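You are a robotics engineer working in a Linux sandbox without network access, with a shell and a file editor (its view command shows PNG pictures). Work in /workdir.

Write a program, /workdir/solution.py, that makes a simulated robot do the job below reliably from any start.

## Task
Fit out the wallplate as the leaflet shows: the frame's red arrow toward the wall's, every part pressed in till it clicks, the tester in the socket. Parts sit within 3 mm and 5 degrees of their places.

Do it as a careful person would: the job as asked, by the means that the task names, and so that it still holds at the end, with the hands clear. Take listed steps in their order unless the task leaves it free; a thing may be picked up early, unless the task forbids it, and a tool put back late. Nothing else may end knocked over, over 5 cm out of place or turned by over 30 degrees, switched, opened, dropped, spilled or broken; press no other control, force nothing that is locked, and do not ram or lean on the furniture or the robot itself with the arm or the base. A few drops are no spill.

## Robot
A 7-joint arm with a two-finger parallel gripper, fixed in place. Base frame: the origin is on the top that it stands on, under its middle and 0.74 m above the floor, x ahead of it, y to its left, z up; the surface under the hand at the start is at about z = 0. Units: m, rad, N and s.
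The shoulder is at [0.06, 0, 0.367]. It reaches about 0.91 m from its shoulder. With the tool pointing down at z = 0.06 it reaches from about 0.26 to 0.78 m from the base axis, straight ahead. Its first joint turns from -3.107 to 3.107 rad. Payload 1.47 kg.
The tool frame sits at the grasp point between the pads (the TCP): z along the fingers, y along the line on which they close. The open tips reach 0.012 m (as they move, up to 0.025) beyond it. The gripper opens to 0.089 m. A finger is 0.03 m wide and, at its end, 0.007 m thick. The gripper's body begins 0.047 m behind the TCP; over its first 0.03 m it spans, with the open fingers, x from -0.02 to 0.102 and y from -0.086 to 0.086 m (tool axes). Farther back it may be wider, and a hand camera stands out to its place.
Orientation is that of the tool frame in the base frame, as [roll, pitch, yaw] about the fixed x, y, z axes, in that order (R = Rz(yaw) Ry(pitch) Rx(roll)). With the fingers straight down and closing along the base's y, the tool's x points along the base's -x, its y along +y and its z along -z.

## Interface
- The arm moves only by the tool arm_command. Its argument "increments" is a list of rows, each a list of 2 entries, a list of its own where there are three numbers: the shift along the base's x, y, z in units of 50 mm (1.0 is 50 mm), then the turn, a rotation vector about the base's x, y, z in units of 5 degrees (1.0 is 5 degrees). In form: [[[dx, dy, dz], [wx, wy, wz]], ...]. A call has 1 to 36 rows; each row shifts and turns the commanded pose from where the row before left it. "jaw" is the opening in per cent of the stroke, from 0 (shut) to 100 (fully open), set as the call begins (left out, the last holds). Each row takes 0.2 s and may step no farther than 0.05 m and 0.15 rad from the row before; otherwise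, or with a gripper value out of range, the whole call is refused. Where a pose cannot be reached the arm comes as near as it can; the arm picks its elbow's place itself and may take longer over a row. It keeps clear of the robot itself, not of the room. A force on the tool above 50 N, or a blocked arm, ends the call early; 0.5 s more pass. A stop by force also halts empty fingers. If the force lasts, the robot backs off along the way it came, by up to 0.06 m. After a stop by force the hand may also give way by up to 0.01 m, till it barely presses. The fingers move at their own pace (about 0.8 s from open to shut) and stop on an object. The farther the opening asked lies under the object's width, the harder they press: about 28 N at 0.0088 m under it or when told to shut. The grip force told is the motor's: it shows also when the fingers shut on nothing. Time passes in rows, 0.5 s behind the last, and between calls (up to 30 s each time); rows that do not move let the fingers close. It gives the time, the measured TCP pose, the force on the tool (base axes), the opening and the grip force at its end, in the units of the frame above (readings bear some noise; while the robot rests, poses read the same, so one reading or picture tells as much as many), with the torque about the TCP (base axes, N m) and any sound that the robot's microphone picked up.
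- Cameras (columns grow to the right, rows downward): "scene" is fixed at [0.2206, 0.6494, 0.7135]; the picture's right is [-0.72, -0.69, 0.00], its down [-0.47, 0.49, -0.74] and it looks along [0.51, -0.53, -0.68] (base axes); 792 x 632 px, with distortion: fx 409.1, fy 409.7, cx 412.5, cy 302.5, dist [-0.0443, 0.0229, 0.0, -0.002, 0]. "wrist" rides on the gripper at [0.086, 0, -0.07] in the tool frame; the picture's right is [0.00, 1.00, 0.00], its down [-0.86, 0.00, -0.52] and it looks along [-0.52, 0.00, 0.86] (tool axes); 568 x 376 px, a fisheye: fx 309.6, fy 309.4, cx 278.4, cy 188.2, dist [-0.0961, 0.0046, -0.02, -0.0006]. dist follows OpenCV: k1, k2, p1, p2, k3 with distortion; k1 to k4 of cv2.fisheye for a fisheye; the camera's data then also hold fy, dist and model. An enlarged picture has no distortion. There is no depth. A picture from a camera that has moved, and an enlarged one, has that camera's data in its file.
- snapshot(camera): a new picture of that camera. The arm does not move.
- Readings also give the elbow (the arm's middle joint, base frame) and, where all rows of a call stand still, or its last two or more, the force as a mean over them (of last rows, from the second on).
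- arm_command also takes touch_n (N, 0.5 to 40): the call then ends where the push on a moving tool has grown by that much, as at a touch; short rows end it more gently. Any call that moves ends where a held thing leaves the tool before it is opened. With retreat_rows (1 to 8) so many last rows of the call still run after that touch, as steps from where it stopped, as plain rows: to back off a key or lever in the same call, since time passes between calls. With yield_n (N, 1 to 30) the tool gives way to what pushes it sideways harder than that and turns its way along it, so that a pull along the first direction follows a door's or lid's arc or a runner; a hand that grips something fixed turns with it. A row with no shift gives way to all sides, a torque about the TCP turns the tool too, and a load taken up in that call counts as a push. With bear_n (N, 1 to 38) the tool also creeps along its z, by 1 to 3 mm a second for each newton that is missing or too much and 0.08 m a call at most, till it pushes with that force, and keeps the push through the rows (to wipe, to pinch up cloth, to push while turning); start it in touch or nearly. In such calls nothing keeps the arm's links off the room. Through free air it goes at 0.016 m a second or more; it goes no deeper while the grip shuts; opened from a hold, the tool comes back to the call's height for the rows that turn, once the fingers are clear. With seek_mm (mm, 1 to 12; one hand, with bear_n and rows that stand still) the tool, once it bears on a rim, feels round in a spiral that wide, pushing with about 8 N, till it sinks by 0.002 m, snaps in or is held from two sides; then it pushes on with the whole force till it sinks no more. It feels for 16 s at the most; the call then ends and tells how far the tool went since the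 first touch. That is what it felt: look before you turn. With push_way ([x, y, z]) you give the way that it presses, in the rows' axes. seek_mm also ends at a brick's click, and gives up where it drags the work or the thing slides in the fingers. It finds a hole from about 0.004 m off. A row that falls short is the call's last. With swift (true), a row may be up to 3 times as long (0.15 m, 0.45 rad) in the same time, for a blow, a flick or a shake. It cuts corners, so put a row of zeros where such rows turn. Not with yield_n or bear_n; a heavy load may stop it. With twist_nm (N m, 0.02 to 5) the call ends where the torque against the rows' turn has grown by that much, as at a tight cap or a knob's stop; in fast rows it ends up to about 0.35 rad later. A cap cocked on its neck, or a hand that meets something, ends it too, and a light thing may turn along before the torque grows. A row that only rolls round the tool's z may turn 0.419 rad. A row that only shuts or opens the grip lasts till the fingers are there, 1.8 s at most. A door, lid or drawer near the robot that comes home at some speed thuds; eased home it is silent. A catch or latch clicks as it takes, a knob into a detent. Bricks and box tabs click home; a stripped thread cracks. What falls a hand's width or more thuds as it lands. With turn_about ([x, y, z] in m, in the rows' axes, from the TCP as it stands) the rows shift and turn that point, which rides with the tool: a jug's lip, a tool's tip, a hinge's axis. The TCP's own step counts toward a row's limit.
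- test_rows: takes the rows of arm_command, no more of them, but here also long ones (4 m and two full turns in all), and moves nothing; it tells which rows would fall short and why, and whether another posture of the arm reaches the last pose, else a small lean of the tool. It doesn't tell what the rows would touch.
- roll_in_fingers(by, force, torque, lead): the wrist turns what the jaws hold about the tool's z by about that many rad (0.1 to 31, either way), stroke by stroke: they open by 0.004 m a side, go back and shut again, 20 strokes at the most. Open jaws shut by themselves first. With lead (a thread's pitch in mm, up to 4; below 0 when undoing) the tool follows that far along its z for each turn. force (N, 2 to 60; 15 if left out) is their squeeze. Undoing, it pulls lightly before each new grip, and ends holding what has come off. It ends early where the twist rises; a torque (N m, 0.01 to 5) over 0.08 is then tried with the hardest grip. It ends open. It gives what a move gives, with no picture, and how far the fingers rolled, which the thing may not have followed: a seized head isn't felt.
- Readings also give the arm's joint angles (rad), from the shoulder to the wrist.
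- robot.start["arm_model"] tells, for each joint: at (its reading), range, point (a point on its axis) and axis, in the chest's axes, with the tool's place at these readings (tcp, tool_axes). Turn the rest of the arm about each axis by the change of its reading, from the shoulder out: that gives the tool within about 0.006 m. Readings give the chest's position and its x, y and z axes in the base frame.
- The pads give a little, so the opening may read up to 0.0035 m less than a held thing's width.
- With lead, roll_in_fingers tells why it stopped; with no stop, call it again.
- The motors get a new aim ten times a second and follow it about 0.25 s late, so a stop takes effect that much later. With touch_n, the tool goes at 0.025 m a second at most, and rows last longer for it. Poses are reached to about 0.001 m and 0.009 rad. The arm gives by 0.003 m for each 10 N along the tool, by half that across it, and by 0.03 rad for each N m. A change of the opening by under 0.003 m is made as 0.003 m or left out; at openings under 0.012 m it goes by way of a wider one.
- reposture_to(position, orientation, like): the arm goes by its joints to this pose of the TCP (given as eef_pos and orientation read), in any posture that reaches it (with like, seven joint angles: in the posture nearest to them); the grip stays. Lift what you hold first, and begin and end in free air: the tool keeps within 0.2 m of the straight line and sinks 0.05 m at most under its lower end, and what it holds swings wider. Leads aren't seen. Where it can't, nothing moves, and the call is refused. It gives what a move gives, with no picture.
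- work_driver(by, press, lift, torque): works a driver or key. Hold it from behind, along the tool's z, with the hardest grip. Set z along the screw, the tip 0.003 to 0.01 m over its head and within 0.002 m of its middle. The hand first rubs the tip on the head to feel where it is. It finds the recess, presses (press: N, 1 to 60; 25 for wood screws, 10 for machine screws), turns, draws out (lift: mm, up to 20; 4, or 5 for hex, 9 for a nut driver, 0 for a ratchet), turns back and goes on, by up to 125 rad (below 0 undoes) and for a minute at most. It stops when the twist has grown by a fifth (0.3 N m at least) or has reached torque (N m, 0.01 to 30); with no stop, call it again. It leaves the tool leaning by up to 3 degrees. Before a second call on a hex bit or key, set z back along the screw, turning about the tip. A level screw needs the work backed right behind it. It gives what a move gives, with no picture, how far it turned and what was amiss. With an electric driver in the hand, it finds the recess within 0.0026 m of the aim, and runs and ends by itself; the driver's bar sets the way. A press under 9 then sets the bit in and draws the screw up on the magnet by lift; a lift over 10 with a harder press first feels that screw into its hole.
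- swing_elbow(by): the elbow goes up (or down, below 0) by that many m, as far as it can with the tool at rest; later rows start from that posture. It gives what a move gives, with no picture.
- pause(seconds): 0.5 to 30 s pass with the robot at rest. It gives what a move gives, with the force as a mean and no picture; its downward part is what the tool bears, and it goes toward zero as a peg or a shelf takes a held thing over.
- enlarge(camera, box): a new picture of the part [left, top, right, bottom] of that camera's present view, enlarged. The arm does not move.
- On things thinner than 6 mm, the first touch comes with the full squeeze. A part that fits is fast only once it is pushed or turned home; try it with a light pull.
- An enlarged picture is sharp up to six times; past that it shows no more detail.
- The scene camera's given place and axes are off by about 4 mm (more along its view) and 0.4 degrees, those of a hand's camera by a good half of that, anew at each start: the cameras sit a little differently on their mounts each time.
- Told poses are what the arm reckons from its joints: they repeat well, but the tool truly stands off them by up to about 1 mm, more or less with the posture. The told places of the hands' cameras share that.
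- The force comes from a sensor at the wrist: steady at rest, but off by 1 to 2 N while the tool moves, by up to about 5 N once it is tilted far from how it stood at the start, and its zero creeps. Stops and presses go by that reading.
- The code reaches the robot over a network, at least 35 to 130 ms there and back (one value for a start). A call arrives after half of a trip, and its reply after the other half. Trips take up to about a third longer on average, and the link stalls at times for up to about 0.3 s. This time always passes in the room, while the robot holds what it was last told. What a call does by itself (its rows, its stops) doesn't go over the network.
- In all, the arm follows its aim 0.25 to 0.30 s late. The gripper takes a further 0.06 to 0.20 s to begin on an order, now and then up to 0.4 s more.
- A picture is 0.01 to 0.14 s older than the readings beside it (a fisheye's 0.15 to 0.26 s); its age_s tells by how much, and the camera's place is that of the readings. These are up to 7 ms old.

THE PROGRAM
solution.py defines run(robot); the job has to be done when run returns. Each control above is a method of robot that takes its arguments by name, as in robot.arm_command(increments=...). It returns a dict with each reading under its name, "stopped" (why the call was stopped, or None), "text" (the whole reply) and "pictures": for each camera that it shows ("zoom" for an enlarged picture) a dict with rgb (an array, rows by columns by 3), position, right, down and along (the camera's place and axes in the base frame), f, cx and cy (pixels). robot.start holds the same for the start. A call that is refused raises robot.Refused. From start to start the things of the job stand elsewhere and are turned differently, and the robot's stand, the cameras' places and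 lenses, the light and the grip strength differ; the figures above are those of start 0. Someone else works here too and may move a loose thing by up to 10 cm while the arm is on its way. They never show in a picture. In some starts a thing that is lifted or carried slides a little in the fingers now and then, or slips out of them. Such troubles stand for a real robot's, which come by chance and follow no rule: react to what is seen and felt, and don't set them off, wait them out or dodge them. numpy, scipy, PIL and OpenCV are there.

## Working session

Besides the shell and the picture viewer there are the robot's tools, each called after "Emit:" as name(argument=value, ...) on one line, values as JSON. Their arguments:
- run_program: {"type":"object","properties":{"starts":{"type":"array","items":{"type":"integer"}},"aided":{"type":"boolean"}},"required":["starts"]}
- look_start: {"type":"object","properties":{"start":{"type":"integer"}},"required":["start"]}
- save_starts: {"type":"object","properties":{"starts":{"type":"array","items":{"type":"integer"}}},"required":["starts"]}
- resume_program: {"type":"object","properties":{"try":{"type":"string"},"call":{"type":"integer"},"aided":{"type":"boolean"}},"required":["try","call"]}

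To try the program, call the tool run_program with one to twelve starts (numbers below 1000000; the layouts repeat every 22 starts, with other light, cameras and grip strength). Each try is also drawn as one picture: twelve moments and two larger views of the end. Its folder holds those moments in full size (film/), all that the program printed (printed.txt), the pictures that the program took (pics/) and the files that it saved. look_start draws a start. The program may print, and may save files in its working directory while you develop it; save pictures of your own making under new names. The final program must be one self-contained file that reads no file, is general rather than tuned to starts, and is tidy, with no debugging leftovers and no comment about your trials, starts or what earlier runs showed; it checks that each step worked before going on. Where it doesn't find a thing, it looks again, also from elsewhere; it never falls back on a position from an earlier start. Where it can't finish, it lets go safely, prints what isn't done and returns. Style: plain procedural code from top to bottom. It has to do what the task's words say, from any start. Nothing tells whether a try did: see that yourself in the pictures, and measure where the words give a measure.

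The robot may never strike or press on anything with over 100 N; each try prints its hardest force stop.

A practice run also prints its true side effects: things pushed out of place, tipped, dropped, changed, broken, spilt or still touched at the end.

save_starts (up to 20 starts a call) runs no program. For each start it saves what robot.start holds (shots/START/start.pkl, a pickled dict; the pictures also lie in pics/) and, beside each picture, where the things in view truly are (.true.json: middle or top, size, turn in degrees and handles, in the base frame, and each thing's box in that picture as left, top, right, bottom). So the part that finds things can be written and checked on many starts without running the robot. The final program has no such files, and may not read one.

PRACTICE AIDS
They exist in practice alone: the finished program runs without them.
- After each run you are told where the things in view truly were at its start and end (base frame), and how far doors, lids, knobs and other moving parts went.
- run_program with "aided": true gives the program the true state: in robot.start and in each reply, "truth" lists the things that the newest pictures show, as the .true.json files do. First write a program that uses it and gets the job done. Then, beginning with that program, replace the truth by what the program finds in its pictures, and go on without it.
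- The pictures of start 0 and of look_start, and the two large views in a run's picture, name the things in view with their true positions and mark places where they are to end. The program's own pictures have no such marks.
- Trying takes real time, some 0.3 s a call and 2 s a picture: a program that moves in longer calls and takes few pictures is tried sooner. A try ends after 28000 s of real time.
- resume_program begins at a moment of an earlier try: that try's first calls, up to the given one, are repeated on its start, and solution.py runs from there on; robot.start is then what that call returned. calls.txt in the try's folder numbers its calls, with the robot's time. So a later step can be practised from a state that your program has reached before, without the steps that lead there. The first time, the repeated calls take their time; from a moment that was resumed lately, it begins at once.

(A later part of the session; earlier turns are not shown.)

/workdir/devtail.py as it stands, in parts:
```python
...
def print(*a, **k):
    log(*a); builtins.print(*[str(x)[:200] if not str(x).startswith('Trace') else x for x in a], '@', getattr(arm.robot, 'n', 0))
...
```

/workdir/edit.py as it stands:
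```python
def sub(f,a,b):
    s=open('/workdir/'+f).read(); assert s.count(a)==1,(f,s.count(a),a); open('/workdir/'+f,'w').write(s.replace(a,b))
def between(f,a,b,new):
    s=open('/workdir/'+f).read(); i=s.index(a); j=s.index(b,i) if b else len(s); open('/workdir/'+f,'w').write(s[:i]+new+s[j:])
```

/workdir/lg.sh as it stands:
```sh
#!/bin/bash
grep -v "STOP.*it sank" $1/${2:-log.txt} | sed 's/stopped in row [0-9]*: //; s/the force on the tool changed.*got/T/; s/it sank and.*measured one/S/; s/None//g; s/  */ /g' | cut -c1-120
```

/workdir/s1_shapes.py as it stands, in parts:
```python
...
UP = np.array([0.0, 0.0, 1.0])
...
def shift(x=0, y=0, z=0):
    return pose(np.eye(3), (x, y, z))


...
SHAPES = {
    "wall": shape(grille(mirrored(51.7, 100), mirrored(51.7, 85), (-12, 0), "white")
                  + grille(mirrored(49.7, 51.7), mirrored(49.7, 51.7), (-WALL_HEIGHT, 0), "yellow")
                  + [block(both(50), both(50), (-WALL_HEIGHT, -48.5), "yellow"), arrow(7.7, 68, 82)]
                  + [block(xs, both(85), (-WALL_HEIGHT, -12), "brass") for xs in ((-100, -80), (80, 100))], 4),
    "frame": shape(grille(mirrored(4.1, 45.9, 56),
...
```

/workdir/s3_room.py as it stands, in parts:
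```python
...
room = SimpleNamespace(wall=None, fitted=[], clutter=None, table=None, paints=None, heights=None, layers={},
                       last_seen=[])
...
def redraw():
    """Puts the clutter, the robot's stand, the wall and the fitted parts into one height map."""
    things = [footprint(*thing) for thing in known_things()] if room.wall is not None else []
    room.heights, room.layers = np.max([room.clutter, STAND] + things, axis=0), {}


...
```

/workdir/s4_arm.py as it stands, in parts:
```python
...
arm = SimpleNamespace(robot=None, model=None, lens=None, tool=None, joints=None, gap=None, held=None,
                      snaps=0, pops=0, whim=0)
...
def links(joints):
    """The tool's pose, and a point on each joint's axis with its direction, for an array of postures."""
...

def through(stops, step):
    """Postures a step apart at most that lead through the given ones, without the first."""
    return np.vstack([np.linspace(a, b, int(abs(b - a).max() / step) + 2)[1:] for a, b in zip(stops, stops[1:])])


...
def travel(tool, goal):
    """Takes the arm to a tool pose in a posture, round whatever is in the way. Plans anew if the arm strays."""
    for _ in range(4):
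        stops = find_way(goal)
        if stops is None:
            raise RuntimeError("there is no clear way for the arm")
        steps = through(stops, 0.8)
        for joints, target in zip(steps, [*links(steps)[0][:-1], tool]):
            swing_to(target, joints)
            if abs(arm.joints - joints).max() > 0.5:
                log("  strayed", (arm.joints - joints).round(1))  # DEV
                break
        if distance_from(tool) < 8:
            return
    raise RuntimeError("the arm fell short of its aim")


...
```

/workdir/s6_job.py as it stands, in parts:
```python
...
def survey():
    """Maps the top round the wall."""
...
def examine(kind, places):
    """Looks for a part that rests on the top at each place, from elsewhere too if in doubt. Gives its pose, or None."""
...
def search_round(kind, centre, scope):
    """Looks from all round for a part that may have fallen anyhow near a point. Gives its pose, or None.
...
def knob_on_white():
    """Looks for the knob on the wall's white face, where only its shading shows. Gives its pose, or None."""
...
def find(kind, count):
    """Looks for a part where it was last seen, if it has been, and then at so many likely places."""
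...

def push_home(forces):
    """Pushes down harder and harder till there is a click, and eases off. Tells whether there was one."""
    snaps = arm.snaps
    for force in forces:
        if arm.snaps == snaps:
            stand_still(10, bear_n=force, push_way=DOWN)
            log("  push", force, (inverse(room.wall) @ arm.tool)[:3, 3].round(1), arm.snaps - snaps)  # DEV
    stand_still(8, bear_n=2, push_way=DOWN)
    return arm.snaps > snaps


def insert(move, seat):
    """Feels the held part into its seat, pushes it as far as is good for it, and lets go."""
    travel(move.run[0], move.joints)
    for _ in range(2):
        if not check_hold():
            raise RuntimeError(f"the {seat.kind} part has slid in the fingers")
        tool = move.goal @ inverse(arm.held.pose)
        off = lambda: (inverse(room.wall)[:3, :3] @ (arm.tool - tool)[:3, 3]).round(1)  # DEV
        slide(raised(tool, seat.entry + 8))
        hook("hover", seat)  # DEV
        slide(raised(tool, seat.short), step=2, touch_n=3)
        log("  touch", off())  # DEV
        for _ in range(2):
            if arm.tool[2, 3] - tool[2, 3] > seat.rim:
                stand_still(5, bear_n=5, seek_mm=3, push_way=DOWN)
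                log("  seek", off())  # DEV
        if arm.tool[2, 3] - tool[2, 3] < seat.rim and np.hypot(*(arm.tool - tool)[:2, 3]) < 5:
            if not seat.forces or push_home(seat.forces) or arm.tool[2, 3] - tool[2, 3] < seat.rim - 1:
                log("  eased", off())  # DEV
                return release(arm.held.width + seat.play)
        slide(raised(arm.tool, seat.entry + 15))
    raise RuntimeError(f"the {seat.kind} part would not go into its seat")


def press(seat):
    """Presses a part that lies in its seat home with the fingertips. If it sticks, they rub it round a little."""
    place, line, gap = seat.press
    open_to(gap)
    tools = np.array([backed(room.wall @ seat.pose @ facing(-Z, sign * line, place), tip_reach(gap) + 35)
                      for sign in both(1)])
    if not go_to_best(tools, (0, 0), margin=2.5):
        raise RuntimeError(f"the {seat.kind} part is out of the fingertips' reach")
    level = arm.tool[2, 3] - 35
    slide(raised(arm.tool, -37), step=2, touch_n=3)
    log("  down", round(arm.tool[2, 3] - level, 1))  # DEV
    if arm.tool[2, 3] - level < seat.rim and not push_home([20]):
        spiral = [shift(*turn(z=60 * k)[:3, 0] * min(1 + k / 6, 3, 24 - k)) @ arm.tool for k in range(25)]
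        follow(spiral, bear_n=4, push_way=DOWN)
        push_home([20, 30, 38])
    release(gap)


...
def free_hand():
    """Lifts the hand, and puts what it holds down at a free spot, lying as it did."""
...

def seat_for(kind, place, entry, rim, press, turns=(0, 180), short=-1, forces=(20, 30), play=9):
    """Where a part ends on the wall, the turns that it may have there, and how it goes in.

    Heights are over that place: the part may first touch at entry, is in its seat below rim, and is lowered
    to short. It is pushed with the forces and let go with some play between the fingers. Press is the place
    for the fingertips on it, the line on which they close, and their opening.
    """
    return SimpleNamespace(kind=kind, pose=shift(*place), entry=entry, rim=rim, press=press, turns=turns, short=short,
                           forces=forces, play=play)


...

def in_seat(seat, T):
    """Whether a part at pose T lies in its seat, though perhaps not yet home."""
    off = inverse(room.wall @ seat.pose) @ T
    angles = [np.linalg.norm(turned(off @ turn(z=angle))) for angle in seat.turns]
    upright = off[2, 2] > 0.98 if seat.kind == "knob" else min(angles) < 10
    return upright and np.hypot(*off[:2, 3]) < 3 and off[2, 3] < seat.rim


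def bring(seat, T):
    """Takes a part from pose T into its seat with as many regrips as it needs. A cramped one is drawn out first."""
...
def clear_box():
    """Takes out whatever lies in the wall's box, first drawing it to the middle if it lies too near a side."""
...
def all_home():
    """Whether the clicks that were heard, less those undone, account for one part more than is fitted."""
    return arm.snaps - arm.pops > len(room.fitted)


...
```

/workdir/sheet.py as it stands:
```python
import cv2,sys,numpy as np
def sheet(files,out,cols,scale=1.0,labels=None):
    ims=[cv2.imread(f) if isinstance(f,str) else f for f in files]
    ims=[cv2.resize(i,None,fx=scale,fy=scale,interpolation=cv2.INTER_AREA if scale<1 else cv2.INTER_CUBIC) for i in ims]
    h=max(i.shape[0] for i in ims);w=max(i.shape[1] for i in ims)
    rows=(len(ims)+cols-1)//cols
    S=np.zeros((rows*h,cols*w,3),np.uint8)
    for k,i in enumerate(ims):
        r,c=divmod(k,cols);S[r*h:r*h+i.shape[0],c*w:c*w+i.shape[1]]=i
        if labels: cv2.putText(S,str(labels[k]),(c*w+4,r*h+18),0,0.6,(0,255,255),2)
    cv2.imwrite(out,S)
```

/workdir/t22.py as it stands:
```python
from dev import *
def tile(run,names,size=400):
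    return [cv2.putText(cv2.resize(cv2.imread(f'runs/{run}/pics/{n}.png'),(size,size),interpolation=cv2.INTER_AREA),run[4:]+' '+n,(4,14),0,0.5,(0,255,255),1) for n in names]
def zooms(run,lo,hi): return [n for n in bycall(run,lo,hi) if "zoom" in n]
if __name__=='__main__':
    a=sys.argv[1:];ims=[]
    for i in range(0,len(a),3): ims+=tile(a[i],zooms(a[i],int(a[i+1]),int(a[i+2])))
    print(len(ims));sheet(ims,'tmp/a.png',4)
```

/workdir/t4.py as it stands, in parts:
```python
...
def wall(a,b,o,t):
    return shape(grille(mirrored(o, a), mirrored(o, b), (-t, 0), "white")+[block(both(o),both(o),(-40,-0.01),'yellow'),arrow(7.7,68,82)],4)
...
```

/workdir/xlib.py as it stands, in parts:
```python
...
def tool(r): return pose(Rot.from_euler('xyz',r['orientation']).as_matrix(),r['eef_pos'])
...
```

```bash
cd /workdir && mkdir -p bak26 && cp s*_*.py bak26/ && python3 - <<'E'
from edit import *
sub('s4_arm.py','''def through(stops, step):
    """Postures a step apart at most that lead through the given ones, without the first."""
    return np.vstack([np.linspace(a, b, int(abs(b - a).max() / step) + 2)[1:] for a, b in zip(stops, stops[1:])])
''','''def through(stops, step, stride=np.inf):
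    """Postures that lead through the given ones, without the first: a step apart at most, and the tool a stride."""
    stops = np.array(stops)
    runs = np.linalg.norm(np.diff(links(stops)[0][:, :3, 3], axis=0), axis=1)
    counts = np.maximum(abs(np.diff(stops, axis=0)).max(1) / step, runs / stride).astype(int) + 2
    return np.vstack([np.linspace(a, b, count)[1:] for a, b, count in zip(stops, stops[1:], counts)])
''')
sub('s4_arm.py','''    """Takes the arm to a tool pose in a posture, round whatever is in the way. Plans anew if the arm strays."""
''','''    """Takes the arm to a tool pose in a posture, round whatever is in the way. Plans anew if the arm strays.

    A part is carried in short strides, which gather little speed.
    """
''')
sub('s4_arm.py','steps = through(stops, 0.8)','steps = through(stops, 0.8, 50 if arm.held else np.inf)')
sub('s6_job.py','''def push_home(forces):
    """Pushes down harder and harder till there is a click, and eases off. Tells whether there was one."""
    snaps = arm.snaps
    for force in forces:
        if arm.snaps == snaps:
''','''def push_home(forces, lowest=0):
    """Pushes down harder and harder, till a click or a lowest height, and eases off. Tells whether it clicked."""
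    snaps = arm.snaps
    for force in forces:
        if arm.snaps == snaps and arm.tool[2, 3] > lowest:
''')
sub('s6_job.py','''            if not seat.forces or push_home(seat.forces) or arm.tool[2, 3] - tool[2, 3] < seat.rim - 1:
''','''            clicked = seat.forces and push_home(seat.forces, tool[2, 3] + seat.short)
            if clicked or arm.tool[2, 3] - tool[2, 3] < seat.firm:
''')
sub('s6_job.py','''    if arm.tool[2, 3] - level < seat.rim and not push_home([20]):''','''    if arm.tool[2, 3] - level < seat.firm + 1 and not push_home([20]):''')
between('s6_job.py','def seat_for(','def in_seat(','''def seat_for(kind, place, heights, press, turns=(0, 180), forces=(20, 30), play=9):
    """Where a part ends on the wall, the turns that it may have there, and how it goes in.

    Four heights over that place tell where the part may first touch (entry), has found its way in (rim), stands
    by itself (firm), and is taken at most while held (short). It is pushed with the forces and let go with some
    play between the fingers. Press is the place for the fingertips on it, their line of closing, and their opening.
    """
    entry, rim, firm, short = heights
    return SimpleNamespace(kind=kind, pose=shift(*place), entry=entry, rim=rim, firm=firm, short=short, press=press,
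                           turns=turns, forces=forces, play=play)


def slot_for(kind, column, row):
    return seat_for(kind, (25 * column, 24.4 * row, 2.5), (31, 6, 5, -3), ((0, 5, 8.5), X, 26),
                    turns=(0,) if kind == "red" else (0, 180), play=9 if column < 0 else 3.5)


STEPS = [
    seat_for("frame", (0, 0, 2.5), (10, 5, 4, -3), ((0, 0, 0), Y, 80), turns=(0,)),
    slot_for("black", -1, -1), slot_for("yellow", -1, 0), slot_for("white", -1, 1),
    slot_for("red", 1, -1), slot_for("white", 1, 0), slot_for("blue", 1, 1),
    seat_for("cover", (0, 0, 11), (20, 14, 14, 10.5), ((0, 0, 0), Y, 85), forces=()),
    seat_for("tester", (25, -24.4, 3), (28, 17.2, 10.5, 9.5), ((0, 0, 45), X, 12), turns=(0,), forces=(8, 11, 14, 18)),
    seat_for("knob", (25, 24.4, 12), (10, 5, 4, -3), ((0, 0, 15), Y, 0), turns=range(0, 360, 45)),
]


''')
sub('s6_job.py','np.hypot(*off[:2, 3]) < 3 and off[2, 3] < seat.rim','np.hypot(*off[:2, 3]) < 3 and off[2, 3] < seat.firm + 1')
E
sed -n '/^def seat_for/,/^def bring/p' s6_job.py | tail -22; cat edit.py
```

```text
                    turns=(0,) if kind == "red" else (0, 180), play=9 if column < 0 else 3.5)


STEPS = [
    seat_for("frame", (0, 0, 2.5), (10, 5, 4, -3), ((0, 0, 0), Y, 80), turns=(0,)),
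    slot_for("black", -1, -1), slot_for("yellow", -1, 0), slot_for("white", -1, 1),
    slot_for("red", 1, -1), slot_for("white", 1, 0), slot_for("blue", 1, 1),
    seat_for("cover", (0, 0, 11), (20, 14, 14, 10.5), ((0, 0, 0), Y, 85), forces=()),
    seat_for("tester", (25, -24.4, 3), (28, 17.2, 10.5, 9.5), ((0, 0, 45), X, 12), turns=(0,), forces=(8, 11, 14, 18)),
    seat_for("knob", (25, 24.4, 12), (10, 5, 4, -3), ((0, 0, 15), Y, 0), turns=range(0, 360, 45)),
]


def in_seat(seat, T):
    """Whether a part at pose T lies in its seat, though perhaps not yet home."""
    off = inverse(room.wall @ seat.pose) @ T
    angles = [np.linalg.norm(turned(off @ turn(z=angle))) for angle in seat.turns]
    upright = off[2, 2] > 0.98 if seat.kind == "knob" else min(angles) < 10
    return upright and np.hypot(*off[:2, 3]) < 3 and off[2, 3] < seat.firm + 1


def bring(seat, T):
def sub(f,a,b):
    s=open('/workdir/'+f).read(); assert s.count(a)==1,(f,s.count(a),a); open('/workdir/'+f,'w').write(s.replace(a,b))
def between(f,a,b,new):
    s=open('/workdir/'+f).read(); i=s.index(a); j=s.index(b,i) if b else len(s); open('/workdir/'+f,'w').write(s[:i]+new+s[j:])
```

```bash
cd /workdir && cat s2_vision.py
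```

```text
# ---------------------------------------------------------------- seeing

CAMERA = facing((-0.517, 0, 0.856), (-0.856, 0, -0.517), (86, 0, -70))
TOP_COLOUR = np.array([0.55, 0.615, 0.55])
HALF_TURN = turn(z=180)

eyes = SimpleNamespace(fix=np.eye(4), white=np.full(3, 180.0))


def picture(data, gap):
    """A picture of the hand camera, with the place that is told for it."""
    told = facing(data["along"], data["down"], 1000 * np.array(data["position"]))
    return SimpleNamespace(rgb=data["rgb"], told=told, hand=hand_shape(round(gap)), lens=data.get("dist"),
                           focus=np.array([data["f"], data.get("fy", data["f"])]),
                           centre=np.array([data["cx"], data["cy"]]))


def eye_of(pic):
    return (pic.told @ eyes.fix)[:3, 3]


def pixels(pic, points, fix=None):
    """Where points show in a picture, and whether they are inside it."""
    local = moved(inverse(pic.told @ (eyes.fix if fix is None else fix)), points)
    off = np.hypot(local[..., 0], local[..., 1]) + 1e-9
    angle = np.arctan2(off, local[..., 2])
    if pic.lens is None:
        spread = np.tan(np.minimum(angle, 1.5))
    else:
        spread = angle * np.polyval([*pic.lens[::-1], 1], np.minimum(angle, 1.1) ** 2)
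    at = local[..., :2] * (spread / off)[..., None] * pic.focus + pic.centre
    inside = (angle < 1.05) & (at > 1).all(-1) & (at < np.array(pic.rgb.shape[1::-1]) - 2).all(-1)
    return at.astype(np.float32), inside


def sample(image, at):
    return cv2.remap(image, at[..., 0], at[..., 1], cv2.INTER_LINEAR, borderMode=cv2.BORDER_REPLICATE)


def blurred(pic, sigma):
    return cv2.GaussianBlur(pic.rgb, (0, 0), sigma).astype(np.float32)


def balance_white(pic):
    """Takes the light's colour and strength from the green top."""
    rgb = blurred(pic, 2).reshape(-1, 3) + 1
    green = np.log(rgb) @ [-0.5, 1, -0.5]
    top = (green > 0.06) & (green < 0.2) & (rgb[:, 1] > np.maximum(rgb[:, 0], 50))
    if top.mean() > 0.03:
        eyes.white = np.median(rgb[top], axis=0) / TOP_COLOUR


def paint_fits(rgb):
    """How well each colour agrees with each paint, from 0 to 1."""
    logs = np.log(rgb / eyes.white.astype(np.float32) + 0.06)
    light = logs.mean(-1)
    warm, green = logs[..., 0] - logs[..., 2], logs[..., 1] - (logs[..., 0] + logs[..., 2]) / 2
    costs = np.stack([((warm - np.clip(warm, *warmth)) / 0.08) ** 2
                      + ((green - np.interp(warm, warmth, greenness)) / (0.025 + 0.02 * abs(warm))) ** 2
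                      + ((light - np.clip(light, *brightness)) / 0.12) ** 2
                      for warmth, greenness, brightness in PAINTS.values()], -1)
    return np.exp((costs.min(-1, keepdims=True) - costs) / 4).astype(np.float32)


def cast_all(things, eye, rays):
    """The nearest of several things along each ray: its distance, and its paint, or else the top's."""
    far, paint = np.full(len(rays), 1e6), np.full(len(rays), PAINT["top"])
    for body, T in things:
        distance, met, _ = cast(body, T, eye, rays)
        paint, far = np.where(distance < far, met, paint), np.minimum(far, distance)
    return far, paint


def behind_hand(pic, rays):
    """How far rays go till they meet the hand that took the picture."""
    return cast(pic.hand, pic.told @ inverse(CAMERA), eye_of(pic), rays)[0]


def patch(pic, centre, half, step, known):
    """A square of rays round a point, with what a guess gains by showing each paint along each ray."""
    eye = eye_of(pic)
    reach = np.linalg.norm(centre - eye)
    axes = facing(centre - eye, pic.told[:3, 1])[:3, :3]
    line = np.arange(-round(half / step), round(half / step) + 1) * step
    points = centre + line[None, :, None] * axes[:, 0] + line[:, None, None] * axes[:, 1]
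    at, inside = pixels(pic, points)
    rays = unit(points - eye)
    fits = paint_fits(sample(blurred(pic, max(0.3, 0.35 * step * pic.focus[0] / reach)), at))
    far, paint = cast_all(known, eye, rays.reshape(-1, 3))
    hidden = (far < reach - 25) | (behind_hand(pic, rays.reshape(-1, 3)) < 1e5)
    seen = inside & ~hidden.reshape(inside.shape)
    expected = np.take_along_axis(fits, paint.reshape(*seen.shape, 1), -1)
    gains = (fits - np.maximum(expected, 0.5)) * seen[..., None] * np.float32(step ** 2)

    def locate(places):
        local = (places - eye) @ axes
        return np.float32(local[..., :2] / local[..., 2:] * reach / step + len(line) // 2)

    return SimpleNamespace(eye=eye, rays=rays, far=far.reshape(seen.shape), fits=fits, gains=gains, seen=seen,
                           locate=locate)


def match(pic, body, guesses, scope, step, known, plane=UP):
    """Slides each guessed pose along a plane to where its paints fit best. Gives a gain and a pose for each."""
    centre = middle_of(body, guesses[0])
    view = patch(pic, centre, body.radius + scope, step, known)
    margin = round(scope / step)
    size = len(view.rays) - 2 * margin
    rays = view.rays[margin:margin + size, margin:margin + size].reshape(-1, 3)
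    ahead = unit(centre - view.eye)
    paints = np.unique(body.paints[:-1])
    found = []
    for T in guesses:
        middle = middle_of(body, T)
        level = (middle - view.eye) @ plane
        T = shift(*(view.eye + ahead * level / (ahead @ plane) - middle)) @ T
        drawn = cast(body, T, view.eye, rays)[1].reshape(size, size)
        gain = sum(cv2.matchTemplate(view.gains[..., p], (drawn == p).astype(np.float32), cv2.TM_CCORR)
                   for p in paints)
        row, column = np.unravel_index(gain.argmax(), gain.shape)
        ray = view.rays[row + size // 2, column + size // 2]
        found.append((gain.max(), shift(*(level * (ray / (ray @ plane) - ahead / (ahead @ plane)))) @ T))
    return found


def ranked(items):
    """Items by their first entry, the highest first."""
    return sorted(items, key=lambda item: -item[0])


def judge(pic, body, T, known):
    """A pose's gain, how well its paints agree with the picture, and the share of it that is in view."""
    step = max(body.radius / 50, 0.7 * np.linalg.norm(T[:3, 3] - eye_of(pic)) / pic.focus[0])
    view = patch(pic, middle_of(body, T), body.radius, step, known)
    far, drawn, _ = (values.reshape(view.seen.shape) for values in cast(body, T, view.eye, view.rays.reshape(-1, 3)))
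    rows, columns = np.nonzero((drawn >= 0) & view.seen & (far < view.far + 2))
    shown = rows, columns, drawn[rows, columns]
    return view.gains[shown].sum(), view.fits[shown].sum() / (len(rows) + 1), len(rows) / (drawn >= 0).sum()


def edges_seen(pic, body, T, known):
    """The body's edge points that should show in a picture, and how plainly."""
    eye = eye_of(pic)
    rays = moved(T, body.marks) - eye
    reach = np.linalg.norm(rays, axis=1)
    aside = 0.15 * unit(np.cross(body.runs @ T[:3, :3].T, rays))
    (far1, paint1, face1), (far2, paint2, face2) = (cast(body, T, eye, unit(rays + s * aside)) for s in both(1))
    crease = (body.faces[face1, :3] * body.faces[face2, :3]).sum(1) < 0.5
    weight = np.where(paint1 != paint2, 1.0, np.where((abs(far1 - far2) > 2) | crease, 0.4, 0))
    index = np.flatnonzero((weight > 0) & (abs(np.minimum(far1, far2) - reach) < 0.9)
                           & pixels(pic, rays + eye)[1])
    cover = np.minimum(cast_all(known, eye, unit(rays[index]))[0], behind_hand(pic, unit(rays[index])))
    index = index[cover > reach[index] - 3]
    return index, weight[index]


def find_edges(pic, image, body, T, index, scope):
    """The picture's edges beside the body's: their pixels, their normals in mm per pixel, and which are clear."""
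    points = moved(T, body.marks[index])
    at = pixels(pic, points)[0]
    along = unit(pixels(pic, points + body.runs[index] @ T[:3, :3].T)[0] - at)
    across = along[:, ::-1] * np.float32([-1, 1])
    grain = np.linalg.norm(points.mean(0) - eye_of(pic)) / pic.focus[0]
    span = int(scope / grain) + 2
    steps = np.arange(-span - 2, span + 3, dtype=np.float32)
    lines = at[:, None] + steps[:, None] * across[:, None]
    profile = sum(sample(image, lines + k * along[:, None]) for k in (-2, 0, 2)) / 3
    slope = np.linalg.norm(profile[:, 2:] - profile[:, :-2], axis=2)
    before, middle, after = slope[:, :-2], slope[:, 1:-1], slope[:, 2:]
    peaks = (middle >= before) & (middle >= after) & (middle > 0.04)
    best = np.arange(len(at)), (peaks * np.sqrt(middle) * np.exp(-(steps[2:-2] / span) ** 2)).argmax(1)
    bend = before[best] - 2 * middle[best] + after[best]
    offset = steps[2:-2][best[1]] + np.clip((before[best] - after[best]) / (2 * bend - 1e-6), -1, 1)
    return at + offset[:, None] * across, across * grain, peaks[best]


def refine(pics, body, T, known, slack, scopes, axes=np.eye(3), calibrate=False):
    """Fits a pose to the pictures' edges, within ever smaller scopes. Slack is how far it may shift and turn.

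    Gives the pose and the share of its outline that lies on an edge. Can fit the camera's mount as well.
    """
    pivot = pose(axes, middle_of(body, T))
    slack = np.array([*slack, 2.5, 2.5, 4, 0.3, 0.3, 0.3] if calibrate else slack, float)
    images = [np.log(blurred(pic, 1) + 20) for pic in pics]

    def state(x):
        return pivot @ nudge(x[:6]) @ inverse(pivot) @ T, nudge(x[6:]) if calibrate else eyes.fix

    def misses(x):
        at, fix = state(x)
        return np.concatenate([((pixels(pic, moved(at, body.marks[index]), fix)[0] - spot) * normal).sum(1)
                               for pic, index, _, spot, normal, _ in seen])

    x = np.zeros(len(slack))
    for scope in scopes:
        at, eyes.fix = state(x)
        seen = []
        for pic, image in zip(pics, images):
            index, weight = edges_seen(pic, body, at, known)
            if len(index) > 10:
                seen.append((pic, index, weight, *find_edges(pic, image, body, at, index, scope)))
        if not seen:
            return T, 0.0
        weight, clear = (np.concatenate([entry[k] for entry in seen]) for k in (2, 5))
        miss = misses(x)
        slopes = np.array([(misses(x + 0.1 * e) - miss) / 0.1 for e in np.eye(len(x))]).T
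        for _ in range(4):
            trust = 8 * weight * clear / (1 + (3 * miss / scope) ** 2) ** 2
            step = np.linalg.solve(slopes.T * trust @ slopes + np.diag(slack ** -2),
                                   -slopes.T @ (trust * miss) - x / slack ** 2)
            x, miss = x + step, miss + slopes @ step
    at, eyes.fix = state(x)
    return at, (clear & (abs(miss) < 0.5))[weight == 1].sum() / ((weight == 1).sum() + 1)


def grounded(body, T):
    """A pose shifted so that the body touches z = 0 and has its middle over the origin."""
    return shift(*-middle_of(body, T)[:2], -moved(T, body.corners)[:, 2].min()) @ T


def rests(kind):
    """The ways a part can lie, the handiest first."""
    if kind in MODULES:
        tilts = [turn(), turn(x=85.5), turn(y=82.4), turn(y=151) if kind in ("black", "blue") else turn(x=180)]
    else:
        tilts = {"knob": [turn(), turn(x=91), turn(x=180)],
                 "tester": [turn(x=90), turn(y=90), turn(x=180)]}.get(kind, [turn()])
    return [grounded(SHAPES[kind], T) for T in tilts]


def guesses_at(kind, place, ways):
    """A part's poses at a place, in the given ways of lying and all round."""
    def headings(rest):
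        if abs(rest[2, 2]) < 0.99:
            return range(0, 360, 15)
        return [0] if kind == "knob" else range(0, 180, 10)
    return [shift(*place) @ turn(z=angle) @ rest for rest in ways for angle in headings(rest)]


def attitudes(kind):
    """Turns of a part all round. The large parts are only tilted, and half turns about a part's z are left out."""
    flat = kind in LARGE
    return [turn(z=angle) @ turn(x=tilt) @ turn(z=twist)
            for tilt in ((0, 10, 20, 30) if flat else np.linspace(0, 180, 9))
            for twist in np.arange(0, 180, 45 if flat else 22.5)[:1 if kind == "knob" or tilt % 180 == 0 else None]
            for angle in range(0, 360, 10 if flat else 15)]


def darker(pic, T, spots):
    """How much darker the first of some spots on a part shows than the others, as a logarithm."""
    reds = np.log(sample(blurred(pic, 1.5), pixels(pic, moved(T, np.array([spots], float)))[0])[0, :, 0] + 10)
    return np.median(reds[1:]) - reds[0]


def flipped(kind, T):
    """The pose that looks most like a given one: end for end for the knob, or else half a turn round."""
    return T @ (shift(z=15) @ turn(x=180) if kind == "knob" else HALF_TURN)


def likeness(pic, kind, T, known):
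    """How well a picture agrees with a pose in what tells it from the flipped one."""
    if kind == "red":
        return 25 * darker(pic, T, [(0, 3, 0.5), (0, -3, 0.5)])
    if kind == "knob":
        hole = darker(pic, T, [(0, 0, 0), *np.c_[circle(6.5), np.zeros(10)]])
        return 200 * (hole - 0.15) * (unit(T[:3, 3] - eye_of(pic)) @ T[:3, 2] > 0.4)
    return judge(pic, SHAPES[kind], T, known)[0]


def right_way_round(pics, kind, T, known):
    """Of a pose and the flipped one, that which the pictures favour, and by how much."""
    lead = sum(likeness(pic, kind, T, known) - likeness(pic, kind, flipped(kind, T), known) for pic in pics)
    return T if lead >= 0 else flipped(kind, T), abs(lead)


def best_fit(pics, body, roughs, known, slack, scopes):
    """Fits rough poses closely. Gives the best, and how sure it is, from 0 to 1."""
    results = []
    for rough in roughs:
        T, outline = refine(pics, body, rough, known, slack, scopes=scopes)
        gain, agreement, in_view = np.mean([judge(pic, body, T, known) for pic in pics], axis=0)
        results.append((gain * (1 + outline), T, outline * agreement * min(1, 2 * in_view) * (gain > 20)))
    return ranked(results)[0][1:]


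def recognise(pics, kind, guesses, scope, known):
    """The best of the guessed poses of a part, slid and turned on the level, and how sure it is."""
    body, roughs = SHAPES[kind], []
    for pic in pics:
        for _, T in ranked(match(pic, body, guesses, scope, body.radius / 20, known))[:3]:
            pivot = shift(*middle_of(body, T))
            near = [pivot @ turn(z=angle) @ inverse(pivot) @ T for angle in (0, -2.5, 2.5, -5, 5, -7.5, 7.5)]
            roughs.append(ranked(match(pic, body, near, body.radius / 10, body.radius / 40, known))[0][1])
    return best_fit(pics, body, roughs, known, (5, 5, 0.03, 0.1, 0.1, 10), (2.5, 1.5, 1, 0.6))


def strange_places(pics, body, centre, scope, known):
    """The places near a point at which all the pictures show a body's paints, and not those of the known things."""
    line = np.arange(-scope, scope + 1, 4.0)
    points = centre + np.stack(np.meshgrid(line, line, np.arange(4 - centre[2], 36, 4), indexing="ij"), -1)
    paints, gains = [paint for paint in body.paints[:-1] if paint != PAINT["brass"]], []
    for pic in pics:
        view = patch(pic, centre, 1.5 * scope, 1.5, known)
        at = view.locate(points).reshape(len(line), -1, 2)
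        gain, far = (sample(np.float32(values), at).reshape(points.shape[:3])
                     for values in (view.gains[..., paints].max(-1), view.far))
        gains.append(np.maximum(gain, 0) * (np.linalg.norm(points - view.eye, axis=-1) < far))
    bulk = ndimage.gaussian_filter(np.sort(gains, axis=0)[:2].mean(0), body.radius / 12, mode="constant")
    peaks = (bulk == ndimage.maximum_filter(bulk, 9)) & (bulk > max(0.3 * bulk.max(), 1 / body.radius))
    log("  strange", np.sort(bulk[peaks])[::-1].round(3))  # DEV
    return points[peaks][np.argsort(-bulk[peaks])[:3]]


def recognise_loose(pics, kind, centre, known):
    """The pose of a part that lies anyhow about a point, from pictures taken all round, and how sure it is."""
    body, roughs = SHAPES[kind], []
    guesses = [shift(*centre - middle_of(body, T)) @ T for T in attitudes(kind)]
    places = np.array([eye_of(pic) for pic in pics])
    for views in zip(*(match(pic, body, guesses, 0.7 * body.radius, body.radius / 16, known) for pic in pics)):
        rays = unit([middle_of(body, T) for _, T in views] - places)
        across = np.eye(3) - rays[:, :, None] * rays[:, None]
        middle = np.linalg.solve(across.sum(0), np.einsum("nab,nb->a", across, places))
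        T = views[0][1]
        roughs.append((sum(gain for gain, _ in views), shift(*middle - middle_of(body, T)) @ T))
    roughs = [T for _, T in ranked(roughs)[:12]]
    return best_fit(pics, body, roughs, known, (5, 5, 5, 12, 12, 12), (6, 4, 4, 2.5, 1.5, 1, 0.6))


def rim_seen(pic, points, radius):
    """How plainly a picture shows a white patch with a rim of about a radius round each point, from 0 to 1."""
    spokes = unit(np.cross((points - eye_of(pic))[:, None], circle(1, sides=24) @ pic.told[:3, :2].T))
    rings = points[:, None, None] + spokes[:, :, None] * (radius + np.array([-5, -3, -2, -1, 0, 1, 2, 3]))[:, None]
    rgb = sample(blurred(pic, 1), pixels(pic, rings.reshape(len(points), -1, 3))[0]).reshape(rings.shape)
    steps = abs(np.diff(np.log(rgb[:, :, 1:].sum(-1) + 20))).max(-1)
    return (np.tanh(steps / 0.025) * paint_fits(rgb[:, :, 0])[..., PAINT["white"]]).mean(1)
```

```bash
cd /workdir && python3 - <<'E'
from edit import *
between('s6_job.py','def fit(seat):','def get_bearings','''def look_again(kind):
    """Frees the hand, and looks for a part where it last lay and round the wall. Gives its pose, or None."""
    free_hand()
    survey()
    T = examine(kind, room.last_seen)
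    if T is None:
        T = search_round(kind, room.wall[:3, 3] + 20 * UP, 110)
    return knob_on_white() if T is None and kind == "knob" else T


def fit(seat):
    """Fits a part, starting afresh after each trouble. An earlier part that springs out is pressed home again."""
    snaps, pops, room.last_seen = arm.snaps, arm.pops, []
    for attempt in range(10):
        arm.whim = np.clip(attempt - 1, 0, 3) / 2
        try:
            T = look_again(seat.kind) if attempt else None
            astray = T is not None and not in_seat(seat, T)
            if T is not None and not astray:
                press(seat)
            if T is None and seat is STEPS[0]:
                clear_box()
            if astray or arm.snaps == snaps:
                bring(seat, find(seat.kind, 6 + 2 * attempt) if T is None else T)
            for other in STEPS[len(room.fitted)::-1]:
                if not all_home() and (other is seat or arm.pops > pops):
                    press(other)
        except (RuntimeError, arm.robot.Refused) as trouble:
            print(f"Trouble with the {seat.kind} part: {trouble}.")
        if all_home():
            room.fitted.append((SHAPES[seat.kind], room.wall @ seat.pose))
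            return redraw()
    raise RuntimeError(f"the {seat.kind} part did not click home")


''')
E
grep -h Trouble runs/025_*/printed.txt runs/026_*/printed.txt | sed 's/ @.*//; s/Trouble with the [a-z]* part: //' | sort | uniq -c | sort -rn; grep -c . runs/026_*/calls.txt | tr '\n' ' '; grep -h -E "strayed|REFUSED" runs/026_*/log.txt | cut -c1-100 | head; ./lg.sh runs/026_start74 | awk '/STEP 2/{f=1} /STEP 3/{f=0} f' | grep -v -E "last|picked|hold|set " | head -60
```

```text
      9 the blue part was not found.
      8 the yellow part was not found.
      8 the fingers did not close on the white part as they should.
      7 the frame part was not found.
      5 the yellow part slipped out of the fingers.
      5 the blue part slipped out of the fingers.
      3 the white part was not found.
      3 the white part is no longer where it was.
      3 the red part slipped out of the fingers.
      2 the knob part is no longer where it was.
      2 the frame part would not go into its seat.
      2 the fingers did not close on the yellow part as they should.
      2 the cover part was not found.
      2 the black part slipped out of the fingers.
      1 there is no clear way for the arm.
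      1 the yellow part would not go into its seat.
      1 the yellow part could not be turned to fit.
      1 the white part slipped out of the fingers.
      1 the tester part was not found.
      1 the rows must be a list of 1 to 36 entries.
      1 the red part is no longer where it was.
      1 the frame part slipped out of the fingers.
      1 the frame part has slid in the fingers.
      1 the cover part slipped out of the fingers.
      1 the black part would not go into its seat.
      1 the arm was stopped on its way.
runs/026_start62/calls.txt:984 runs/026_start65/calls.txt:807 runs/026_start66/calls.txt:707 runs/026_start68/calls.txt:989 runs/026_start70/calls.txt:3716 runs/026_start71/calls.txt:707 runs/026_start73/calls.txt:670 runs/026_start74/calls.txt:1994 runs/026_start75/calls.txt:2385 runs/026_start76/calls.txt:673 runs/026_start82/calls.txt:782 runs/026_start83/calls.txt:746     REFUSED 641 reposture_to it found no way ther [ 0.77  0.34  0.55  2.7   1.36 -0.76  0.09] [ 0.32
    REFUSED 40 reposture_to it found no way ther [-2.05 -0.67 -0.05  2.56 -0.03  1.26  0.03] [-1.32 
    REFUSED 347 reposture_to it found no way ther [-2.05 -0.67 -0.05  2.56 -0.03  1.26  0.03] [-1.32
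    REFUSED 432 reposture_to it found no way ther [-2.05 -0.67 -0.04  2.56 -0.03  1.25  0.03] [-1.32
    REFUSED 659 reposture_to it found no way ther [-1.21 -0.86  2.32  2.18  0.11  1.2   2.45] [-1.13
    REFUSED 3413 reposture_to it found no way ther [-1.84 -0.61  1.02  2.93  0.22  0.86  2.81] [-2.1
    REFUSED 1921 reposture_to it found no way ther [-0.22  0.36  1.12  2.78  0.44 -0.43  1.22] [-0.4
  strayed [ 0.5 -0.2 -0.6  0.  -0.4  0.1  0.3]
    REFUSED 1926 reposture_to it found no way ther [-0.06  0.7   0.91  2.98  0.45 -1.13  1.8 ] [-0.4
  strayed [ 0.5 -0.2 -0.6  0.  -0.3  0.   0.3]
STEP 2 yellow call 282 t 402 cpu 45
 identify yellow yellow 0.82 [638.9 285.1 11.8] [ 79. -39. -42.] 1
 cost 3.2
 move False 3.2 lean 0 0 gap 56.9 [ 524. -180. 12.]
 identify yellow yellow 0.72 [ 524.8 -180.4 11.8] [ 66. -66. -71.] 1
 cost 4.3
 move False 4.3 lean 45 41 gap 62.9 [ 530. -180. 22.]
 identify yellow yellow 0.63 [ 529. -180.9 22. ] [ -0. 0. 120.] 1
 cost 0.8
 move True 0.8 lean 0 0 gap 58 [583. 202. 55.]
 STOP 356 reposture_to the held thing left the tool; the commanded pose is now the measured one
 HEARD 356 reposture_to thud
Trouble with the yellow part: the yellow part slipped out of the fingers.
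 survey 8
 strange []
 identify yellow white 0.0 [ 516.5 -146.7 23.2] [-59. 67. 67.] 1
 identify yellow yellow 0.74 [467.8 434.3 11.8] [50. 87. 94.] 1
 cost 1.9
 move False 1.9 lean 0 0 gap 62.9 [530. 407. 12.]
 STOP 425 arm_command the held thing left the tool; the commanded pose is now the measured one
Trouble with the yellow part: the yellow part slipped out of the fingers.
 survey 8
 strange []
 identify yellow black 0.0 [479.4 449.5 23.2] [-107. 21. 122.] 1
 identify yellow black 0.0 [479.2 448.2 23.2] [-108. 18. 124.] 2
 identify yellow yellow 0.8 [491.4 448.3 9.9] [ -88. -157. 0.] 1
 cost 8.2
 move False -0.3 lean 0 0 gap [514. 409. 10.]
 down [0.4 0.4 0.5]
 dragged [-0.9 1. 0.5]
 identify yellow yellow 0.77 [512.8 410.6 9.9] [ -89. -157. 0.] 1
 cost 0.6
 move False 0.6 lean 0 0 gap 62.9 [522. 410. 10.]
 identify yellow yellow 0.73 [522.3 410.1 9.9] [ -89. -156. 0.] 1
 cost 1.4
 move False 1.4 lean 15 15 gap 62.9 [523. 410. 10.]
 identify yellow yellow 0.75 [522.5 411.2 9.9] [180. 1. -0.] 1
 cost 2.4
 move False 2.4 lean 0 0 gap 62.9 [315. 318. 10.]
 identify yellow yellow 0.78 [315.3 317.8 9.9] [ -46. -174. 0.] 1
 cost 5.1
 move False 5.1 lean 55 43 gap 39.6 [318. 312. 23.]
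 identify yellow yellow 0.65 [316.8 313.9 23.2] [ 43. 74. -49.] 1
 cost 2.4
 move False 2.4 lean 30 30 gap 39.6 [312. 312. 23.]
 identify yellow yellow 0.63 [313.4 315.3 23.2] [ 84. 48. -96.] 1
 cost 4.6
 move False 4.6 lean 45 37 gap 39.6 [315. 318. 22.]
 identify yellow yellow 0.65 [313.2 321.8 22. ] [ -0. -0. 120.] 1
Trouble with the yellow part: the yellow part could not be turned to fit.
 survey 8
 strange []
 identify yellow yellow 0.0 [312.8 321.9 22. ] [ 0. 0. 120.] 1
 identify yellow yellow 0.61 [312.8 321.9 22. ] [ 0. 0. 120.] 2
 cost 0.5
 move True 0.5 lean 0 0 gap 58 [583. 202. 55.]
Trouble with the yellow part: the fingers did not close on the yellow part as they should.
 survey 8
 strange []
 identify yellow black 0.0 [286.7 304.6 23.2] [ 113. 10. -129.] 1
```

```bash
cd /workdir && ./lg.sh runs/026_start74 | awk '/could not be turned/{f=1} /STEP 3/{f=0} f' | head -50; grep -n -B6 "did not close" runs/026_*/log.txt | grep -v survey | cut -c1-150 | grep -v start74 | head -40
```

```text
Trouble with the yellow part: the yellow part could not be turned to fit.
 survey 8
 strange []
 identify yellow yellow 0.0 [312.8 321.9 22. ] [ 0. 0. 120.] 1
 identify yellow yellow 0.61 [312.8 321.9 22. ] [ 0. 0. 120.] 2
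 cost 0.5
 move True 0.5 lean 0 0 gap 58 [583. 202. 55.]
 last 0.96 [-0.2 0.2 -0. ]
Trouble with the yellow part: the fingers did not close on the yellow part as they should.
 survey 8
 strange []
 identify yellow black 0.0 [286.7 304.6 23.2] [ 113. 10. -129.] 1
 identify yellow white 0.0 [300.4 334.3 23.2] [ 22. 80. -25.] 2
 identify yellow white 0.61 [743.9 379.2 11.8] [ 14. 115. 124.] 1
 identify yellow white 0.59 [743.7 379.3 11.8] [ 14. 115. 125.] 2
 identify yellow white 0.35 [510.7 38.5 9.9] [ 45. 174. 0.] 1
 identify yellow white 0.25 [510.9 38.4 9.9] [ 45. 174. 0.] 2
 identify yellow yellow 0.0 [255.4 304.4 22. ] [ 0. 0. 121.] 1
 identify yellow yellow 0.0 [255.2 304.5 22. ] [ 0. 0. 121.] 2
 identify yellow blue 0.59 [448.2 316. 11.8] [ 78. -41. -44.] 1
 identify yellow blue 0.57 [448.5 316.2 11.8] [ 78. -41. -44.] 2
 identify yellow white 0.0 [388.9 102.8 23.2] [ 87. 45. -99.] 1
 identify yellow white 0.0 [383.8 104.7 23.2] [-87. 45. 100.] 2
 identify yellow white 0.0 [199.8 -62.5 23.2] [ 39. 76. -44.] 1
 identify yellow white 0.0 [200.2 -62.5 23.2] [ 45. 73. -51.] 2
 identify yellow red 0.0 [404.6 375.4 9.9] [-106. -146. 0.] 1
 identify yellow red 0.52 [412. 378.2 11.9] [57. 78. 85.] 2
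 identify yellow white 0.0 [ 387.1 -109.4 23.2] [ 95. 36. -109.] 1
 identify yellow white 0.0 [ 388. -109.1 23.2] [ 94. 38. -107.] 2
 identify yellow white 0.0 [467.7 -69.4 23.2] [ 66. 62. -75.] 1
 identify yellow white 0.0 [445.1 -49.3 23.2] [-113. 11. 129.] 2
 identify yellow white 0.0 [457.1 -84.1 23.2] [ 42. 75. -47.] 1
 identify yellow white 0.0 [459.5 -83.9 23.2] [-58. 67. 66.] 2
 identify yellow yellow 0.0 [339.7 -57. 23.2] [-68. 61. 78.] 1
 identify yellow yellow 0.0 [342.6 -56. 23.2] [-83. 49. 95.] 2
 identify yellow white 0.0 [607.3 -80.7 9.9] [-153. -95. -0.] 1
 identify yellow white 0.0 [615. -84.9 9.9] [ 43. 175. 0.] 2
 identify yellow black 0.0 [ 84.6 -157.2 23.2] [-87. 45. 100.] 1
 identify yellow black 0.0 [ 96.3 -134.6 9.9] [-177. -30. -0.] 2
 identify yellow white 0.0 [ 270.8 -116.2 23.2] [ 46. 73. -52.] 1
 identify yellow white 0.0 [ 271.6 -117.6 23.2] [-7. 82. 8.] 2
 strange []
 strange [0.486]
 identify yellow white 0.35 [742.7 372. 0.6] [-166. 21. -5.] 4
 strange [0.5]
 identify yellow white 0.33 [509.5 38.9 1.4] [ -44. -172. 13.] 4
 strange [0.224]
 identify yellow yellow 0.52 [255.3 304.5 22.2] [ 1. 0. 120.] 4
 cost -0.6
 move True -0.6 lean 0 0 gap 58 [583. 202. 55.]
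runs/026_start66/log.txt-42-  eased [ 0.5 -0.5 -0.2]
runs/026_start66/log.txt-43-STEP 2 yellow call 166 t 250 cpu 19
runs/026_start66/log.txt-44-  identify yellow yellow 0.8 [683.3 218.3  11.8] [69. 60. 65.] 1
runs/026_start66/log.txt-45-  cost 1.0
runs/026_start66/log.txt-46-  move False 1.0 lean 0 0 gap 62.9 [466. 405.  12.]
runs/026_start66/log.txt-47-  last 0.96 [-0.  -0.1 -0. ]
runs/026_start66/log.txt:48:Trouble with the yellow part: the fingers did not close on the yellow part as they should.
--
runs/026_start70/log.txt-75-  eased [-0.  -0.2 -0.1]
runs/026_start70/log.txt-76-STEP 3 white call 283 t 471 cpu 39
runs/026_start70/log.txt-77-  identify white white 0.95 [395.7 -73.   11.8] [68. 62. 67.] 1
runs/026_start70/log.txt-78-  cost 1.1
runs/026_start70/log.txt-79-  move False 1.1 lean 15 15 gap 62.9 [ 446. -158.   12.]
runs/026_start70/log.txt-80-  last 0.72 [ 0.9  0.3 -0. ]
runs/026_start70/log.txt:81:Trouble with the white part: the fingers did not close on the white part as they should.
--
--
runs/026_start75/log.txt-79-  hold 0.98 [ 0.8 -0.7  0.4] [-0.2  1.6 -0.2]
runs/026_start75/log.txt-80-  set [-0.2 -0.2  1.7]
runs/026_start75/log.txt-81-  identify white white 0.89 [429.9 315.   22. ] [ 0.  0. 90.] 1
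runs/026_start75/log.txt-82-  cost 0.4
runs/026_start75/log.txt-83-  move True 0.4 lean 0 0 gap 58 [530. 114.  55.]
runs/026_start75/log.txt-84-  last 0.99 [-0.2 -0.7 -0. ]
runs/026_start75/log.txt:85:Trouble with the white part: the fingers did not close on the white part as they should.
```

```bash
cd /workdir && grep -n "Trouble" runs/026_start74/printed.txt | cut -c1-120; python3 - <<'E'
from dev import *
from t22 import *
import re
t=[int(l.split('@')[1]) for l in open('runs/026_start74/printed.txt') if 'Trouble' in l]
a=[l for l in open('runs/026_start74/printed.txt') if 'Trouble' in l]
i=[k for k,l in enumerate(a) if 'turned to fit' in l][0]
n1=zooms('026_start74',t[i],t[i+1]); n2=zooms('026_start74',t[i+1],t[i+1]+90)
print(n1,n2)
sheet(tile('026_start74',n1[4:7]+n2[10:12]+zooms('026_start74',t[i]-8,t[i])[-1:],330),'tmp/a.png',3)
E
```

```text
1:Trouble with the black part: the black part slipped out of the fingers. @ 209
2:Trouble with the yellow part: the yellow part slipped out of the fingers. @ 356
3:Trouble with the yellow part: the yellow part slipped out of the fingers. @ 425
4:Trouble with the yellow part: the yellow part could not be turned to fit. @ 648
5:Trouble with the yellow part: the fingers did not close on the yellow part as they should. @ 720
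6:Trouble with the cover part: the cover part slipped out of the fingers. @ 1378
7:Trouble with the cover part: the cover part was not found. @ 1535
8:Trouble with the cover part: the cover part was not found. @ 1770
['706_zoom', '741_zoom', '748_zoom', '752_zoom', '756_zoom', '759_zoom', '769_zoom', '775_zoom'] ['818_zoom', '825_zoom', '829_zoom', '834_zoom', '840_zoom', '846_zoom', '854_zoom', '860_zoom', '865_zoom', '872_zoom']
```

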